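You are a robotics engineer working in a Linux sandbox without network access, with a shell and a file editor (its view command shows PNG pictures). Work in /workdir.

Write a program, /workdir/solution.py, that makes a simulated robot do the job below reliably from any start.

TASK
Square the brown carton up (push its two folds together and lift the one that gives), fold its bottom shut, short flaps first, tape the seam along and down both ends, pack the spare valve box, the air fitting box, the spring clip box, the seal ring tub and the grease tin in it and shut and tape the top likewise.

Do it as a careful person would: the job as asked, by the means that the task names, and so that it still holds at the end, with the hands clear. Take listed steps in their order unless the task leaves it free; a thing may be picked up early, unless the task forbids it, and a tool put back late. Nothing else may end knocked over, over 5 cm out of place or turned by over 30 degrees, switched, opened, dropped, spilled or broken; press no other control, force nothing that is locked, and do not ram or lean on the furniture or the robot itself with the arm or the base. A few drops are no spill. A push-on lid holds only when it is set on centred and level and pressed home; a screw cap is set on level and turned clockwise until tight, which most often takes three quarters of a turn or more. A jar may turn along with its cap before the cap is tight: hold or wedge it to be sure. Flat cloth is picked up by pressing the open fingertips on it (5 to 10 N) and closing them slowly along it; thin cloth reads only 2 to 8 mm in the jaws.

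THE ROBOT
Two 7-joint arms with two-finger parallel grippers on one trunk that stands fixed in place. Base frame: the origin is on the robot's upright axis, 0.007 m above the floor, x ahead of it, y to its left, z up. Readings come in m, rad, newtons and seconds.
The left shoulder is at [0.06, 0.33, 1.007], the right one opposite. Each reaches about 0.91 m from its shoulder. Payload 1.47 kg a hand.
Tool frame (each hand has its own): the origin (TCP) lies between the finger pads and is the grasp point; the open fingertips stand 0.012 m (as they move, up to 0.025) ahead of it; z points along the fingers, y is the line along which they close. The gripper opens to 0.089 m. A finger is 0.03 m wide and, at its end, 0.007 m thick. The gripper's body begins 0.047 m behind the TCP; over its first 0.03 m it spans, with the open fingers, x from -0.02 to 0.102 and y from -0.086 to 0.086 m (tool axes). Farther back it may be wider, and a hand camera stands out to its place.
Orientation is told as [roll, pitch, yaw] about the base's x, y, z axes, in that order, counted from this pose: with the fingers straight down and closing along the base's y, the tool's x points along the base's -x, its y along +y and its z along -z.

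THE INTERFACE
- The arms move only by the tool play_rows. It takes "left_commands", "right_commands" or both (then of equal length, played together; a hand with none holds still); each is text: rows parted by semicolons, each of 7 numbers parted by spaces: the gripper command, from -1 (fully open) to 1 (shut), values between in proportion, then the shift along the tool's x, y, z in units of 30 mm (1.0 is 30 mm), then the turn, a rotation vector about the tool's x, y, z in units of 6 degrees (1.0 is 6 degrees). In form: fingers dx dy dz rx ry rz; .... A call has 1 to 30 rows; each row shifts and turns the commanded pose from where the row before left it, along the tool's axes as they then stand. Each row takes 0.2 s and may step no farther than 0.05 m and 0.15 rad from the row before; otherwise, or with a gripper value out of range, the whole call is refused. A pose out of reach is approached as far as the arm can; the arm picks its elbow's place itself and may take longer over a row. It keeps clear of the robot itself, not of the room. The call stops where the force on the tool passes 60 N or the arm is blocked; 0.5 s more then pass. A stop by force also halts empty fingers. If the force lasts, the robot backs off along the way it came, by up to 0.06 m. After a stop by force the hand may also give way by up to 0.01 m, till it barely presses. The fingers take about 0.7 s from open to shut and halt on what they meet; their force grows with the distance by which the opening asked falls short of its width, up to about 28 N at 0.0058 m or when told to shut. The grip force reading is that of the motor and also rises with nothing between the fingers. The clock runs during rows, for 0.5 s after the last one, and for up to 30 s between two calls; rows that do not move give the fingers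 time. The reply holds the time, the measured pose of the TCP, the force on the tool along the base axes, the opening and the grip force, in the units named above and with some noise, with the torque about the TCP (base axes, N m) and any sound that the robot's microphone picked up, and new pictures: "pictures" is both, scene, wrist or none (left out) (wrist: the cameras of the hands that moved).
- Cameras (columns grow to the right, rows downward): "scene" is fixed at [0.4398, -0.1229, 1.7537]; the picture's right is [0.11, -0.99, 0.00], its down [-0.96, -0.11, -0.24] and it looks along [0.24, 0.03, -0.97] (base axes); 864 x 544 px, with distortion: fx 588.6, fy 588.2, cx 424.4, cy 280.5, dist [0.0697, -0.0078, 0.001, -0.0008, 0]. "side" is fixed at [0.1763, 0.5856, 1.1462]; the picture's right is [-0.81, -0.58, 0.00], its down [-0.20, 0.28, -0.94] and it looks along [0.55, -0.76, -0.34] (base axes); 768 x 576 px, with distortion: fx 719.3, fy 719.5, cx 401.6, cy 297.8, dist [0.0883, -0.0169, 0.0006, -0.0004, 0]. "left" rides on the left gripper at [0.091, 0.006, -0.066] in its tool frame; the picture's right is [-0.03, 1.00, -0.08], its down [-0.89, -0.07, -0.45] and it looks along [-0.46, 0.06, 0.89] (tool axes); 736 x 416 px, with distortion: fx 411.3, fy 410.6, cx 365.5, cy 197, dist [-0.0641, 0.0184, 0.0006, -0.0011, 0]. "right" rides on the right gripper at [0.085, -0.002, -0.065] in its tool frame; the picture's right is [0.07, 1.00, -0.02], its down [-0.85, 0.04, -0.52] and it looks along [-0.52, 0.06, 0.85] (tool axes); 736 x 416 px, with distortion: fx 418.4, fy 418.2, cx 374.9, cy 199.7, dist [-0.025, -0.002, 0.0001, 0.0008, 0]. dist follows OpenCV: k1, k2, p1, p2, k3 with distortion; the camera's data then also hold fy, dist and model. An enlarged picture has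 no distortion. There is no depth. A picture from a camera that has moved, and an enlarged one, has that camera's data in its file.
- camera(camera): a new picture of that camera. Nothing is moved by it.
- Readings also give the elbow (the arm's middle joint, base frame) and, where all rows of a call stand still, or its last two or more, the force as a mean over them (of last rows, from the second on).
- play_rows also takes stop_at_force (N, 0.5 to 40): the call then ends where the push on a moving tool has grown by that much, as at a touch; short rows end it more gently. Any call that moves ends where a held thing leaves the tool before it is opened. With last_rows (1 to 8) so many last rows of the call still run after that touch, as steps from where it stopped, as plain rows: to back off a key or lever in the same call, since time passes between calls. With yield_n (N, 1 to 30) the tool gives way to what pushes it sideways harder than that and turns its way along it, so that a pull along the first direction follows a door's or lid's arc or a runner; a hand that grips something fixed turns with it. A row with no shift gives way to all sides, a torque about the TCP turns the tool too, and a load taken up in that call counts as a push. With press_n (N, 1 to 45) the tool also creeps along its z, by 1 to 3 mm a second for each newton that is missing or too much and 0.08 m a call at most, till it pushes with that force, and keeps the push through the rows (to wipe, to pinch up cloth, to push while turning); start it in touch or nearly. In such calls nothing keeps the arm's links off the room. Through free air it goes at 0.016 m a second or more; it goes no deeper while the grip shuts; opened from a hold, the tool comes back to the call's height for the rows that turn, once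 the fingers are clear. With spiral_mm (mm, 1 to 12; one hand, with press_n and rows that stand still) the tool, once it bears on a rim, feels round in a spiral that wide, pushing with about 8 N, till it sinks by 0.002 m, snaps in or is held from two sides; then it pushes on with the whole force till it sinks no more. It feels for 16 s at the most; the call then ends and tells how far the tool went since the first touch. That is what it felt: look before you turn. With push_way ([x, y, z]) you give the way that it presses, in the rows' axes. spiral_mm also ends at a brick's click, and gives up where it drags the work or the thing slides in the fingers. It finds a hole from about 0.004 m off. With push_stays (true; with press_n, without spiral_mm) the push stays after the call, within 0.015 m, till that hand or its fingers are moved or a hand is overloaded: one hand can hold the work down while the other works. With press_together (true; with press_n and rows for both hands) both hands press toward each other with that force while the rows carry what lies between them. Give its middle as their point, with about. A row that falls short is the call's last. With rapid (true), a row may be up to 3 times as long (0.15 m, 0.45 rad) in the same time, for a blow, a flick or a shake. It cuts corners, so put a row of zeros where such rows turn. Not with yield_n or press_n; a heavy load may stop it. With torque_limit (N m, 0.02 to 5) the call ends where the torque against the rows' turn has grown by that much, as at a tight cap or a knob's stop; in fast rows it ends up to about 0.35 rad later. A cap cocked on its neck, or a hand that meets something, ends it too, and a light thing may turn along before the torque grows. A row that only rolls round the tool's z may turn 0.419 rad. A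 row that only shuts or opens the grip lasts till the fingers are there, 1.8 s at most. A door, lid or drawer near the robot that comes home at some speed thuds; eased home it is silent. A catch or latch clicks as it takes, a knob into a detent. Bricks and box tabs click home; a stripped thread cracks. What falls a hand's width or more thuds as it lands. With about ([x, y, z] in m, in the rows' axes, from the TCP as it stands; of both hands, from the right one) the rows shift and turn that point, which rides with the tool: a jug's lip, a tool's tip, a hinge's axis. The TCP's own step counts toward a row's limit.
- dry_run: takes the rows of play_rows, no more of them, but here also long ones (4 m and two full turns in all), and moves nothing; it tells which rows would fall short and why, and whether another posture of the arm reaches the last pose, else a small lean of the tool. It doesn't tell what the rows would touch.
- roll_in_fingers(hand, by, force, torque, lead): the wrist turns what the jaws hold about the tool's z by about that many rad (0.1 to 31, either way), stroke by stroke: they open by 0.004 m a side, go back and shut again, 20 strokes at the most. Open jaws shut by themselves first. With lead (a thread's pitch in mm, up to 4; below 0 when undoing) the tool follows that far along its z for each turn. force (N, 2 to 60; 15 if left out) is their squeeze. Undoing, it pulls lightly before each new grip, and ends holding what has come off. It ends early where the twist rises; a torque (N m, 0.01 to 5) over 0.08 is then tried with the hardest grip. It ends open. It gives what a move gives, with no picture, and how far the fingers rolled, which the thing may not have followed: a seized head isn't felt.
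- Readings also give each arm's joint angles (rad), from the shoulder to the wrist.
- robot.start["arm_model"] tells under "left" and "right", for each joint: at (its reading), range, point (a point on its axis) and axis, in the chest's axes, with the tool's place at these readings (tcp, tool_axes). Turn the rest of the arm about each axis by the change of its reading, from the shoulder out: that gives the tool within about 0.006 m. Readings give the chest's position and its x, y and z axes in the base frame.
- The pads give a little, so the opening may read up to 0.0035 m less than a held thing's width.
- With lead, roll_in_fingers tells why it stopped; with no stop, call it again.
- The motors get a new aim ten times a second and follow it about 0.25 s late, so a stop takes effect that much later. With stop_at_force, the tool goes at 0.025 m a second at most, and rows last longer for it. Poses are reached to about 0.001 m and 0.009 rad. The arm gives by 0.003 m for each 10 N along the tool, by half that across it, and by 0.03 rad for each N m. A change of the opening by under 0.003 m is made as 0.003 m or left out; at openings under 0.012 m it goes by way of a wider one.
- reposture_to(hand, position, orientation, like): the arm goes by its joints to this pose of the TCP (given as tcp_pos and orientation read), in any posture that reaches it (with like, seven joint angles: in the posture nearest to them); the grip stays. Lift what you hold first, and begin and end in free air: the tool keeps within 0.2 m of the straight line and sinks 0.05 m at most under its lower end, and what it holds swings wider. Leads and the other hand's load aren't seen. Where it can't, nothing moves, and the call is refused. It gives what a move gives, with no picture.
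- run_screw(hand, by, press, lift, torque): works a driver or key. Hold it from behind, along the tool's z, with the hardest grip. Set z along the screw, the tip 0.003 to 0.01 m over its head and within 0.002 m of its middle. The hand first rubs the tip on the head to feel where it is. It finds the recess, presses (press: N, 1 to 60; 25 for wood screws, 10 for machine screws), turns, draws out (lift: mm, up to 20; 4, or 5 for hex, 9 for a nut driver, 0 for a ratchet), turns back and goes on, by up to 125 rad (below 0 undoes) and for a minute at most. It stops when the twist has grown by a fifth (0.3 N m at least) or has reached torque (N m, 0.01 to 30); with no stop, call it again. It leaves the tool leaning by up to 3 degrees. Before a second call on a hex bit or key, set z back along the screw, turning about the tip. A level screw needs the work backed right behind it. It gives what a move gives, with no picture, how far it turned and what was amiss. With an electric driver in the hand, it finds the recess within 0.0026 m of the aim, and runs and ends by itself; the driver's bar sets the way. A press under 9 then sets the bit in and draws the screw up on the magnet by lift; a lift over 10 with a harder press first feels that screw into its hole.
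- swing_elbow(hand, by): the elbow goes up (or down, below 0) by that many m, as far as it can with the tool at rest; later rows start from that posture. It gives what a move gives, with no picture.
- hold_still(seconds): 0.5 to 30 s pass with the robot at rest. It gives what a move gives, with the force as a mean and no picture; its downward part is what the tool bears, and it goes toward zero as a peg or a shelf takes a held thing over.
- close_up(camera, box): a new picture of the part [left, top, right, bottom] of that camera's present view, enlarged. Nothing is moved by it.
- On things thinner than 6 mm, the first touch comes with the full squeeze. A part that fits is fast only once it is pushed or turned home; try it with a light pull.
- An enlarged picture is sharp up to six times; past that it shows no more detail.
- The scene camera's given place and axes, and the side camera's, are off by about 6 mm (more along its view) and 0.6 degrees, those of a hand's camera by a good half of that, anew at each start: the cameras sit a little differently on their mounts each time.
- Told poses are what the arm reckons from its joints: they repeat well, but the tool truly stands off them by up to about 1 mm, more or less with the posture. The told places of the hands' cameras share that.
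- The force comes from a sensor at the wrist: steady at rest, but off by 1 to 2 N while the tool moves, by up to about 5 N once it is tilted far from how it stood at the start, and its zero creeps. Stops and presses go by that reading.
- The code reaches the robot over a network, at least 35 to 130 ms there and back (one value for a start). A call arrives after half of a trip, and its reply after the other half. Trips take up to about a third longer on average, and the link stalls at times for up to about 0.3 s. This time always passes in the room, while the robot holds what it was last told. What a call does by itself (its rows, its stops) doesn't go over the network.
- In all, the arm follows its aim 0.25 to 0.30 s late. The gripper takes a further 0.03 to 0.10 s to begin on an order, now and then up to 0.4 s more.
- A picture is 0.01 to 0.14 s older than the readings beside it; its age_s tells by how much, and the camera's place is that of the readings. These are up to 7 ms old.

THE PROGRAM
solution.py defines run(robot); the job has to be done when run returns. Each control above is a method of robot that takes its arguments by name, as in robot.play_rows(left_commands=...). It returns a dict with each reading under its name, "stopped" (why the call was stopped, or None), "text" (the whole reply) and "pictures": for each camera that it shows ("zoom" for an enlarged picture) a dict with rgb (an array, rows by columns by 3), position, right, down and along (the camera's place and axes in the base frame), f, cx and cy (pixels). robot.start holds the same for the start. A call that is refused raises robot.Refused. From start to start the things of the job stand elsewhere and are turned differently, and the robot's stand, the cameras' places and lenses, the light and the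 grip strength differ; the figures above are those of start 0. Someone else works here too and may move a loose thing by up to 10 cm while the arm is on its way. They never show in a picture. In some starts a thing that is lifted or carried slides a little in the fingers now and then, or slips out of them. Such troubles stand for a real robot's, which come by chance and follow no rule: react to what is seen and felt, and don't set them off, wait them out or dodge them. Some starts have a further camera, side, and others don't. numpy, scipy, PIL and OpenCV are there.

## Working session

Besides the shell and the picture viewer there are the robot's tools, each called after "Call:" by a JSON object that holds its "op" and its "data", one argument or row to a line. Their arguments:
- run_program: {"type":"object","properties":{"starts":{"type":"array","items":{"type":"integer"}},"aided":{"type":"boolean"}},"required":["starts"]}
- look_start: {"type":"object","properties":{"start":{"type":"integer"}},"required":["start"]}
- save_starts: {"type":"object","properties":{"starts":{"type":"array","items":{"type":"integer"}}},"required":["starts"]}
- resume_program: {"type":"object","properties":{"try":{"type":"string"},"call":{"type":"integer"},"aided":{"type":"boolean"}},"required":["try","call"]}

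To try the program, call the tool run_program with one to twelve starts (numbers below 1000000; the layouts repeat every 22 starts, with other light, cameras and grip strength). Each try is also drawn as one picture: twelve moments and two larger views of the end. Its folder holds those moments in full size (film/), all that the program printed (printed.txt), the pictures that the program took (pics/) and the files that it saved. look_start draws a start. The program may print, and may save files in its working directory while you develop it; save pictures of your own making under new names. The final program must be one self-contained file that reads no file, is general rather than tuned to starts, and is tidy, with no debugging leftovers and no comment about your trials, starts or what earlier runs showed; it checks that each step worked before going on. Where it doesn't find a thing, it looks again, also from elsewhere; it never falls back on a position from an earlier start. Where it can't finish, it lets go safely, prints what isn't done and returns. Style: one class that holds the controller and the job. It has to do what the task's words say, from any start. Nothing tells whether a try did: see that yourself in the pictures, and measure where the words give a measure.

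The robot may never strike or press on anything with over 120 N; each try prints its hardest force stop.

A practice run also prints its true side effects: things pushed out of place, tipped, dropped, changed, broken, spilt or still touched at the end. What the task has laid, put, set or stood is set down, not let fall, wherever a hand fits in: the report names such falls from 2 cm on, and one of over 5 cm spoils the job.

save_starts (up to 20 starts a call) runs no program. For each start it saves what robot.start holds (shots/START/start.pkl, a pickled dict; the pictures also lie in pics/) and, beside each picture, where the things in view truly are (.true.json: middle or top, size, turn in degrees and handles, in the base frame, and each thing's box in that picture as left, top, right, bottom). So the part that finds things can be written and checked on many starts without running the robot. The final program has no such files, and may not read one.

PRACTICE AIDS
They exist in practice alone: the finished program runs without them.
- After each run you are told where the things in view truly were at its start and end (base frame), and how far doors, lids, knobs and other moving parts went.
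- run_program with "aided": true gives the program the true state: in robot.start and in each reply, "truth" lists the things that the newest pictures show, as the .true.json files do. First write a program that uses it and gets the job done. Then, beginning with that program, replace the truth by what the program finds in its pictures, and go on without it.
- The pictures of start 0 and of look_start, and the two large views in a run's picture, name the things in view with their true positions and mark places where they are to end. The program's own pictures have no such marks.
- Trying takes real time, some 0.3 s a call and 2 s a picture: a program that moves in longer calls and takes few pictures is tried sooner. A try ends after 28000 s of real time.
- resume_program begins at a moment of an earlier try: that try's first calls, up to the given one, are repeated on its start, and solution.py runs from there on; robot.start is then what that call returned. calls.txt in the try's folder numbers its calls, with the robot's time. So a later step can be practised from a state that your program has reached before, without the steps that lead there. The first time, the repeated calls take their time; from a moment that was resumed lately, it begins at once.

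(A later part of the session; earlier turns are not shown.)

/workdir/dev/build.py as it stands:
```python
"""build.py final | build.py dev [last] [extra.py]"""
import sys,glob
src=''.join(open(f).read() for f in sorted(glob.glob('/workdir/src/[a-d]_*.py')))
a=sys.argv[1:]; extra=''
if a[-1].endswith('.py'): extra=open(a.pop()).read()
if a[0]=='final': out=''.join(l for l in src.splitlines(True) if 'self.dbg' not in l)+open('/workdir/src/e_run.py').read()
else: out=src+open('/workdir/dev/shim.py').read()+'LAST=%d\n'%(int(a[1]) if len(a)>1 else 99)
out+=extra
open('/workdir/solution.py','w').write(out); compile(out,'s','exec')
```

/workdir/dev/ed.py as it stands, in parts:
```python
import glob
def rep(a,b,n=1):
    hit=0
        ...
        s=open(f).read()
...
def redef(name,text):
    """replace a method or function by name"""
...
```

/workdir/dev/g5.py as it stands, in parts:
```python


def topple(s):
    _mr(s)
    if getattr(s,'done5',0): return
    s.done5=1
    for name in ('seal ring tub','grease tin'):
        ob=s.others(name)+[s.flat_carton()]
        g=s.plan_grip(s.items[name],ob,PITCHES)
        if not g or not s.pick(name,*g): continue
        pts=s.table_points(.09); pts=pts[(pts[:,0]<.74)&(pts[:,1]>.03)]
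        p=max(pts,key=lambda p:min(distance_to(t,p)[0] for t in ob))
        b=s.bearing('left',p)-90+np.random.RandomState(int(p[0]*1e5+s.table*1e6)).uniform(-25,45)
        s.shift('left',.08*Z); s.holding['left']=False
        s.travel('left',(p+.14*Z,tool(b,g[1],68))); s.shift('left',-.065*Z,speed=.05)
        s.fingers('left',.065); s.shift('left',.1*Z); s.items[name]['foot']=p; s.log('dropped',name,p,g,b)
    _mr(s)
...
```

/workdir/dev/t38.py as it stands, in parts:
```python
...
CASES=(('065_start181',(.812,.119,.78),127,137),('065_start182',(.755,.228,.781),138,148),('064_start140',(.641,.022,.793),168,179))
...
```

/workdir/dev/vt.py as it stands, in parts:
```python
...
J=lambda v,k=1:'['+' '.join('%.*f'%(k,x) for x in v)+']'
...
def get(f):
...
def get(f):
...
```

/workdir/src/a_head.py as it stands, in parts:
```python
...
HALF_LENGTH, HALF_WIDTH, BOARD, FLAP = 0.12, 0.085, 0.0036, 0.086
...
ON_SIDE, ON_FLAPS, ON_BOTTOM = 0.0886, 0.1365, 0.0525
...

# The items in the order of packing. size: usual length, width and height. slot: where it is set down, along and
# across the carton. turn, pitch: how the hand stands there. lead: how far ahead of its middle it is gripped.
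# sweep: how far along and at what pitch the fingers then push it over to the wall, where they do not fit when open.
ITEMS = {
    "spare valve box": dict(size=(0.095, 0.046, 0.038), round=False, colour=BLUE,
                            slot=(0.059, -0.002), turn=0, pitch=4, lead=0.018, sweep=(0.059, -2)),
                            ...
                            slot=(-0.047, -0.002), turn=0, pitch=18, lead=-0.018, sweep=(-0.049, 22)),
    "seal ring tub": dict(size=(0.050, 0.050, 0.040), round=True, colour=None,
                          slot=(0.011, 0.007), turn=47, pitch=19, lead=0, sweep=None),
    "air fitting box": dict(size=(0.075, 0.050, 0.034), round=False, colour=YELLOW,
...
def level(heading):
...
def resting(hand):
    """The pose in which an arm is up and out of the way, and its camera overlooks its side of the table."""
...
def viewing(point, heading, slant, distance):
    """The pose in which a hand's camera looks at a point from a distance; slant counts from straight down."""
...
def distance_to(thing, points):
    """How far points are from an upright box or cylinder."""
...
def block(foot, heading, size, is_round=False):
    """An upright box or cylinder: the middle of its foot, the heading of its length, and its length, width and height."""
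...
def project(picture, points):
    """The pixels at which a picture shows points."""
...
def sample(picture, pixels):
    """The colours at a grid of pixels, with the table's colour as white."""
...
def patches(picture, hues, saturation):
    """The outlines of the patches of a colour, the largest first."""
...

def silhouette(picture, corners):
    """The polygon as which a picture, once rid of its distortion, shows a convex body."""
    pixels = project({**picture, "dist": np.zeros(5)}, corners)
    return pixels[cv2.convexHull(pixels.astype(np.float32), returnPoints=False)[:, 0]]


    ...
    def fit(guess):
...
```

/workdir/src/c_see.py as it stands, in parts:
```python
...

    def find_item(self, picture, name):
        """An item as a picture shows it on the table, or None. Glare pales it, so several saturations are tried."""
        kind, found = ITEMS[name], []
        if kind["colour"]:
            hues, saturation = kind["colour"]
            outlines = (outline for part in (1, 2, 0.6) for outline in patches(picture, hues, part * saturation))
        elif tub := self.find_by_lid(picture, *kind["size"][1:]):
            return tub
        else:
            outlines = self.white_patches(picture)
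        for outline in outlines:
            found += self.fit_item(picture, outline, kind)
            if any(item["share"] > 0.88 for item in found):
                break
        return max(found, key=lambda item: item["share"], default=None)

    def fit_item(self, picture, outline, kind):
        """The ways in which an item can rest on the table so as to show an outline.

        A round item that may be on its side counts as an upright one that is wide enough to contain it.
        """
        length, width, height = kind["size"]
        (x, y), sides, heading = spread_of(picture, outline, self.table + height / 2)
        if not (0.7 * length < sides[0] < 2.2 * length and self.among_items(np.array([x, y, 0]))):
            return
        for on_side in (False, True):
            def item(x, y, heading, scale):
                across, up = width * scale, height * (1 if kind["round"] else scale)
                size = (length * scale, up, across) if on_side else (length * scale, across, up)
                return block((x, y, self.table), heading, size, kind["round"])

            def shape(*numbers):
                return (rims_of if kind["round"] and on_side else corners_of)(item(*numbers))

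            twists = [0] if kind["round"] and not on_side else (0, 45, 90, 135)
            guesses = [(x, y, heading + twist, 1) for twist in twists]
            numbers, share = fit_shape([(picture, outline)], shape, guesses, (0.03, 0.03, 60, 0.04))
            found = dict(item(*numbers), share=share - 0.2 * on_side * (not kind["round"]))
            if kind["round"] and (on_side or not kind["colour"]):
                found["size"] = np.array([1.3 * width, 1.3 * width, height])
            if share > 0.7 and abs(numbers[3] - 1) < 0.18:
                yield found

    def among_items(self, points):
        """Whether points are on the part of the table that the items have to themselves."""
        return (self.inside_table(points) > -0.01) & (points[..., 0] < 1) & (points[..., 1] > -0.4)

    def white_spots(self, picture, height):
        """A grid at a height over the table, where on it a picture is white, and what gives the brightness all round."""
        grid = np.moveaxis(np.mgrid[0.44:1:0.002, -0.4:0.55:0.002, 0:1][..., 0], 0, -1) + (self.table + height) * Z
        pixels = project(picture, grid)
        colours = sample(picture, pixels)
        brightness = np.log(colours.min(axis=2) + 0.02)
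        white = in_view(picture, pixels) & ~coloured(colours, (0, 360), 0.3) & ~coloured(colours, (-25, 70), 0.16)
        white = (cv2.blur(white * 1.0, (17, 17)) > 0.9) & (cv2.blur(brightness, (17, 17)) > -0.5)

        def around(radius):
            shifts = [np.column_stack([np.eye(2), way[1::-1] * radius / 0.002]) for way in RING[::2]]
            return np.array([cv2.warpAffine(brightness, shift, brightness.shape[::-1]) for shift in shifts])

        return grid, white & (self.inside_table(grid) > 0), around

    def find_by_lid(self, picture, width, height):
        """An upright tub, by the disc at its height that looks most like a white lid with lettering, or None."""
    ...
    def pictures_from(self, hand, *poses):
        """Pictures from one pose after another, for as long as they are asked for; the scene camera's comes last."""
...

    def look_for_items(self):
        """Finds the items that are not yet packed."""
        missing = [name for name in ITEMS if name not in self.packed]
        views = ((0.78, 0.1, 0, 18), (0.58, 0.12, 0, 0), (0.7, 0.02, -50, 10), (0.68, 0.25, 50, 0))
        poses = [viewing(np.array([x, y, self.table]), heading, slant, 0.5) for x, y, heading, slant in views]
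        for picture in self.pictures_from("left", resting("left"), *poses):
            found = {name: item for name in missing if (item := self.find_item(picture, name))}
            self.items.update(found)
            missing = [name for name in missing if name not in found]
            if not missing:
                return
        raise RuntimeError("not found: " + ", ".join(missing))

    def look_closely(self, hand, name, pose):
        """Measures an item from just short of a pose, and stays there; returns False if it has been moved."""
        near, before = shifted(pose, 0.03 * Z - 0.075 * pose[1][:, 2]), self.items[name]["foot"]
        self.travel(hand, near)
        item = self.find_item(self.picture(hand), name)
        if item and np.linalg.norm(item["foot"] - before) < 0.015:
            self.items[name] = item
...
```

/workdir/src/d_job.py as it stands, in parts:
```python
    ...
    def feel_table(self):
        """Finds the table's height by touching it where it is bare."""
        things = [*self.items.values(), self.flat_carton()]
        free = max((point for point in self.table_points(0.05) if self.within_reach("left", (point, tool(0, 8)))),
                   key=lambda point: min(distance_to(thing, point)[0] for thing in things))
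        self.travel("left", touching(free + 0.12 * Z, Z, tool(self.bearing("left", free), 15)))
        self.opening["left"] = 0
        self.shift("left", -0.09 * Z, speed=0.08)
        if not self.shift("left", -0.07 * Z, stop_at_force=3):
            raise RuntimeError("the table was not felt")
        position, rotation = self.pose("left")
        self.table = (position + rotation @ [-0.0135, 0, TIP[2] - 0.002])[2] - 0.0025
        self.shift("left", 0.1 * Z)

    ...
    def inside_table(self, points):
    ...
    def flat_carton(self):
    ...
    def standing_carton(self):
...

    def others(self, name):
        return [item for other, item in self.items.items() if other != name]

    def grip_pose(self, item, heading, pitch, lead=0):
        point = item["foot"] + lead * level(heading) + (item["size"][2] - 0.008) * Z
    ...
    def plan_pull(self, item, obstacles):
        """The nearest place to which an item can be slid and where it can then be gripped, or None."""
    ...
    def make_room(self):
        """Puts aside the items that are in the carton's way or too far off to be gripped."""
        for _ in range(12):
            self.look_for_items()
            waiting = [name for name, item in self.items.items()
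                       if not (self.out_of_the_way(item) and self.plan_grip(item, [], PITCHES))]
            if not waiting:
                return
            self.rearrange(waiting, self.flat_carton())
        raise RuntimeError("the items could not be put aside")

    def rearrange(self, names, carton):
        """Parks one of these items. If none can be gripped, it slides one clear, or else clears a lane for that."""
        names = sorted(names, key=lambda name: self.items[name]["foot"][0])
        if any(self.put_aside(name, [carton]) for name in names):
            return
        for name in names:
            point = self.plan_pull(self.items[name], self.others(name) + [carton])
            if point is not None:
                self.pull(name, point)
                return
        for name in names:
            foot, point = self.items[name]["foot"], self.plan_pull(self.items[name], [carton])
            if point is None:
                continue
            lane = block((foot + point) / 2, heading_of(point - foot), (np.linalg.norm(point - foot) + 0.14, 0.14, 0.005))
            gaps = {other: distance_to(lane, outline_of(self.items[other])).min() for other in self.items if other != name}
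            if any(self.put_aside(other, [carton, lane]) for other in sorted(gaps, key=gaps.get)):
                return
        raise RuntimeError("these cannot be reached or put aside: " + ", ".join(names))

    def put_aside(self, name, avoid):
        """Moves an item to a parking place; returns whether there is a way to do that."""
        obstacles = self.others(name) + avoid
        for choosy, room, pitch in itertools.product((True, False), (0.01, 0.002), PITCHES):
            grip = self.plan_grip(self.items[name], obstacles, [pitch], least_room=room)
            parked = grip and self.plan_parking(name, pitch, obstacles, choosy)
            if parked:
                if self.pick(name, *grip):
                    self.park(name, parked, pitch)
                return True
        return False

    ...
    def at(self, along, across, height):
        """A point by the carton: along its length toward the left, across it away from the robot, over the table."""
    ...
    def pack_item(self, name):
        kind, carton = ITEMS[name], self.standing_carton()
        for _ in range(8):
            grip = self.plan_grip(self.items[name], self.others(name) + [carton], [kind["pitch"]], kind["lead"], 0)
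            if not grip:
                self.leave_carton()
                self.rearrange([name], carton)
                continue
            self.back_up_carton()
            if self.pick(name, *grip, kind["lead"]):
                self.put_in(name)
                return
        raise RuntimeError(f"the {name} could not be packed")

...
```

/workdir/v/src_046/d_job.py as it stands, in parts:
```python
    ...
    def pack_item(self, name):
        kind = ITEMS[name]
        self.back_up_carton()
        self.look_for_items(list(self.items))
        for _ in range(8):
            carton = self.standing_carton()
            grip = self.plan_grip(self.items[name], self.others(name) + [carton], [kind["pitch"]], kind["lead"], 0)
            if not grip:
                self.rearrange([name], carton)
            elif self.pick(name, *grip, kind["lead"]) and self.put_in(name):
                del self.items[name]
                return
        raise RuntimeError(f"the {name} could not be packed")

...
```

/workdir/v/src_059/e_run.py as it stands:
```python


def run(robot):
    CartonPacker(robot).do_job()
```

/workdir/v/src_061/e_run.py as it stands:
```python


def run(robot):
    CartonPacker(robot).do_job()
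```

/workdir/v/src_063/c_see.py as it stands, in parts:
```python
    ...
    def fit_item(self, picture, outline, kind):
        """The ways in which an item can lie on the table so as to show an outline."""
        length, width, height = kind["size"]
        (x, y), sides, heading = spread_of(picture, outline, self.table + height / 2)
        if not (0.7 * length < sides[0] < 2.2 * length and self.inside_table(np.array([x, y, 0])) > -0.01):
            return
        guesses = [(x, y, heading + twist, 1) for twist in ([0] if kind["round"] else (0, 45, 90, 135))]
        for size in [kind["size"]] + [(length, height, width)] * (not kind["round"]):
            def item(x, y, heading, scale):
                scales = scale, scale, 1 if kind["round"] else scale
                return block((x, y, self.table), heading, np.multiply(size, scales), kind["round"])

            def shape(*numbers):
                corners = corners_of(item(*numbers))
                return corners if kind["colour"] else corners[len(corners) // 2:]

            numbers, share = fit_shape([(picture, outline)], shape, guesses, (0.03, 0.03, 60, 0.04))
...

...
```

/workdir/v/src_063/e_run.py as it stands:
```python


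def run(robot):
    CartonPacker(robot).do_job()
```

```bash
cd /workdir && python3 - <<'E'
import sys; sys.path.insert(0,'dev')
from ed import *
redef('find_item','''    def find_item(self, picture, name):
        """An item as a picture shows it on the table, or None. Glare pales it, so several saturations are tried."""
        kind, found = ITEMS[name], []
        if not kind["colour"]:
            return self.find_by_lid(picture, *kind["size"][1:])
        hues, saturation = kind["colour"]
        for outline in (outline for part in (1, 2, 0.6) for outline in patches(picture, hues, part * saturation)):
            found += self.fit_item(picture, outline, kind)
            if any(item["share"] > 0.88 for item in found):
                break
        return best_of(found)
''')
redef('white_patches','''    def fit_white_patch(self, picture, name):
        """The fits of a white item, however it lies, to the patch that stands out best from the shadow round it."""
        grid, white, around = self.white_spots(picture, 0.025)
        points, steps = grid.reshape(-1, 3), 0
        for radius in np.arange(0.018, 0.034, 0.003):
            steps = np.clip(around(radius) - around(radius + 0.003), steps, 0.1)
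        scores = (cv2.blur(steps.mean(axis=0), (3, 3)) * white).ravel()
        for other in self.others(name):
            scores[distance_to(other, points) < 0.015] = 0
        if scores.max() < 0.07:
            return []
        spokes = np.array([np.outer(np.arange(0.013, 0.043, 0.0005), level(heading)) for heading in range(360)])
        pixels = project(picture, points[scores.argmax()] + spokes)
        brightness = sample(picture, pixels).min(axis=2)
        edges = np.argmax(brightness[:, :-4] - brightness[:, 4:], axis=1) + 2
        return self.fit_item(picture, pixels[range(360), edges], ITEMS[name])
''')
rep('''def silhouette(''','''def best_of(fits):
    return max(fits, key=lambda fit: fit["share"], default=None)


def silhouette(''')
redef('look_for_items','''    def look_for_items(self):
        """Finds the items that are not yet packed."""
        missing, pictures = [name for name in ITEMS if name not in self.packed], []
        views = ((0.78, 0.1, 0, 18), (0.58, 0.12, 0, 0), (0.7, 0.02, -50, 10), (0.68, 0.25, 50, 0))
        poses = [viewing(np.array([x, y, self.table]), heading, slant, 0.5) for x, y, heading, slant in views]
        for picture in self.pictures_from("left", resting("left"), *poses):
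            pictures.append(picture)
            found = {name: item for name in missing if (item := self.find_item(picture, name))}
            self.items.update(found)
            missing = [name for name in missing if name not in found]
            if not missing:
                return
        if missing == [TUB]:
            fits = [fit for picture in pictures[:-1] for fit in self.fit_white_patch(picture, TUB)]
            if fits:
                self.items[TUB] = best_of(fits)
                return
        raise RuntimeError("not found: " + ", ".join(missing))
''')
rep('''ITEMS = {
''','''TUB = "seal ring tub"
ITEMS = {
''')
rep('''    "seal ring tub": dict(size=(0.050, 0.050, 0.040), round=True, colour=None,
                          slot''','''    TUB: dict(size=(0.050, 0.050, 0.040), round=True, colour=None,
              slot''')
rep('''

    def among_items(self, points):
        """Whether points are on the part of the table that the items have to themselves."""
        return (self.inside_table(points) > -0.01) & (points[..., 0] < 1) & (points[..., 1] > -0.4)''','')
rep('''        if not (0.7 * length < sides[0] < 2.2 * length and self.among_items(np.array([x, y, 0]))):
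''','''        if not (0.7 * length < sides[0] < 2.2 * length and self.inside_table(np.array([x, y, 0])) > -0.01
                and x < FAR_END and y > GUN_SIDE):
''')
rep('np.mgrid[0.44:1:0.002, -0.4:0.55:0.002, 0:1][..., 0], 0, -1) + (self.table + height) * Z','np.mgrid[0.44:FAR_END:0.002, GUN_SIDE:0.55:0.002, 0:1][..., 0], 0, -1)\n        grid += (self.table + height) * Z')
rep('''TUB = "seal ring tub"
''','''TUB = "seal ring tub"
''')
rep('''# The items in the order''','''# Items are sought up to this x, and from this y on; to the right of that lies the tape gun.
FAR_END, GUN_SIDE = 1.0, -0.4

# The items in the order''')
E
cat > dev/t43.py <<'E'
import sys; sys.path.insert(0,'dev')
from t38 import *
for r,P,a,b in CASES:
    for f in [f for f in sorted(glob.glob('/workdir/runs/%s/p*.pkl'%r)) if a<=int(f[-8:-4])<=b][:5]:
        d=get(f); p=d['pic']; s=d['s']; x=best_of(s.fit_white_patch(p,TUB)); print(tag(f),x and (J((x['foot']-P)[:2]*1e3,0),round(float(x.get('share',0)),2)),end='; ')
E
python3 dev/t43.py
```

```text
65_181:127 ('[2 -1]', 0.96); 65_181:129 ('[0 -2]', 0.98); 65_181:131 None; 65_181:133 ('[1 -0]', 0.97); 65_181:135 ('[0 -2]', 0.94); 65_182:138 ('[0 0]', 0.97); 65_182:140 ('[0 1]', 0.96); 65_182:142 ('[0 0]', 0.95); 65_182:144 None; 65_182:146 ('[-0 0]', 0.96); 64_140:168 ('[-112 -248]', 0.89); 64_140:170 None; 64_140:172 ('[-2 -6]', 0.79); 64_140:174 ('[-2 -5]', 0.82); 64_140:176 ('[-0 -3]', 0.93); 
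```

```bash
cd /workdir && python3 - <<'E'
import sys; sys.path.insert(0,'dev')
from ed import *
redef('flat_carton','''    def carton(self):
        """The carton as it is while items are handled: flat at first, and later standing on the spot."""
        if self.middle == ON_SIDE:
            return block(self.at(-HALF_WIDTH, 0, 0), self.heading, (0.42, 0.275, 0.013))
        return self.standing_carton()
''')
rep('[*self.items.values(), self.flat_carton()]','[*self.items.values(), self.carton()]')
rep('self.rearrange(waiting, self.flat_carton())','self.rearrange(waiting)')
rep('def rearrange(self, names, carton):','def rearrange(self, names):')
rep('self.rearrange([name], carton)','self.rearrange([name])')
redef('others','''    def others(self, name):
        """The other items and the carton."""
        return [item for other, item in self.items.items() if other != name] + [self.carton()]
''')
rep('any(self.put_aside(name, [carton]) for name in names)','any(map(self.put_aside, names))')
rep('self.plan_pull(self.items[name], self.others(name) + [carton])','self.plan_pull(self.items[name], self.others(name))')
rep('self.plan_pull(self.items[name], [carton])','self.plan_pull(self.items[name], [self.carton()])')
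rep('self.put_aside(other, [carton, lane])','self.put_aside(other, lane)')
rep('def put_aside(self, name, avoid):','def put_aside(self, name, *keep_free):')
rep('obstacles = self.others(name) + avoid','obstacles = [*self.others(name), *keep_free]')
rep('kind, carton = ITEMS[name], self.standing_carton()','kind = ITEMS[name]')
rep('self.others(name) + [carton], [kind["pitch"]]','self.others(name), [kind["pitch"]]')
rep('scores[distance_to(other, points) < 0.015] = 0','scores[distance_to(other, points - 0.025 * Z) < 0.015] = 0')
E
grep -n "flat_carton\|others(" src/*.py dev/mock*.py dev/shim.py | cut -c1-150; python3 dev/t43.py; sed -i 's/s.others(name)+\[s.flat_carton()\]/s.others(name)/' dev/g5.py; cat dev/mall.sh
```

```text
src/c_see.py:108:        for other in self.others(name):
src/d_job.py:55:    def others(self, name):
src/d_job.py:144:            point = self.plan_pull(self.items[name], self.others(name))
src/d_job.py:160:        obstacles = [*self.others(name), *keep_free]
src/d_job.py:813:            grip = self.plan_grip(self.items[name], self.others(name), [kind["pitch"]], kind["lead"], 0)
dev/mock2.py:30:            if s.inside_table(o).min()>.01 and min(distance_to(t,o).min() for t in s.others(n)+[s.flat_carton()])>.012: s.items[n]=it;
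65_181:127 ('[2 -1]', 0.96); 65_181:129 ('[0 -2]', 0.98); 65_181:131 None; 65_181:133 ('[1 -0]', 0.97); 65_181:135 ('[0 -2]', 0.94); 65_182:138 ('[0 0]', 0.97); 65_182:140 ('[0 1]', 0.96); 65_182:142 ('[0 0]', 0.95); 65_182:144 None; 65_182:146 ('[-0 0]', 0.96); 64_140:168 ('[-112 -248]', 0.89); 64_140:170 None; 64_140:172 ('[-2 -6]', 0.79); 64_140:174 ('[-2 -5]', 0.82); 64_140:176 ('[-0 -3]', 0.93); #!/bin/bash
# mall.sh nsteps [from to]
cd /workdir; export OMP_NUM_THREADS=1; a=${2:-0}; b=${3:-21}; (python3 dev/mock2.py $1 $(seq $a 2 $b) > /tmp/m1 2>&1 & python3 dev/mock2.py $1 $(seq $((a+1)) 2 $b) > /tmp/m2 2>&1; wait); cat /tmp/m1 /tmp/m2 | cut -c1-190
```

```bash
cd /workdir && python3 - <<'E'
import sys; sys.path.insert(0,'dev')
from ed import *
rep('scores = (cv2.blur(steps.mean(axis=0), (3, 3)) * white).ravel()','scores = (cv2.blur(steps.mean(axis=0), (3, 3)) * white * (self.inside_table(grid) > 0.03)).ravel()')
rep('s.others(n)+[s.flat_carton()]','s.others(n)')
E
python3 dev/t43.py; echo; dev/mall.sh 2 0 7 | tail -9; python3 dev/build.py dev;  cp -r src v/src_066
```

```text
65_181:127 ('[2 -1]', 0.96); 65_181:129 ('[0 -2]', 0.98); 65_181:131 None; 65_181:133 ('[1 -0]', 0.97); 65_181:135 ('[0 -2]', 0.94); 65_182:138 ('[0 0]', 0.97); 65_182:140 ('[0 1]', 0.96); 65_182:142 ('[0 0]', 0.95); 65_182:144 None; 65_182:146 ('[-0 0]', 0.96); 64_140:168 None; 64_140:170 ('[-2 -5]', 0.8); 64_140:172 ('[-2 -6]', 0.79); 64_140:174 ('[-2 -5]', 0.82); 64_140:176 ('[-0 -3]', 0.93); 
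pull valve 0.08 0 ok t 104 cpu 0 parks 3 0.061 0.52
pull ring 0.09 2 ok t 119 cpu 0 parks 4 0.067 0.52
4 ok t 50 cpu 0 parks 2 0.316 0.63
pull valve 0.13 6 ok t 107 cpu 0 parks 3 0.111 0.73
1 ok t 63 cpu 0 parks 3 0.316 0.74
pull clip 0.14 3 ok t 120 cpu 0 parks 4 0.09 0.58
5 ok t 63 cpu 0 parks 3 0.316 0.65
7 ok t 64 cpu 0 parks 3 0.316 0.48
```

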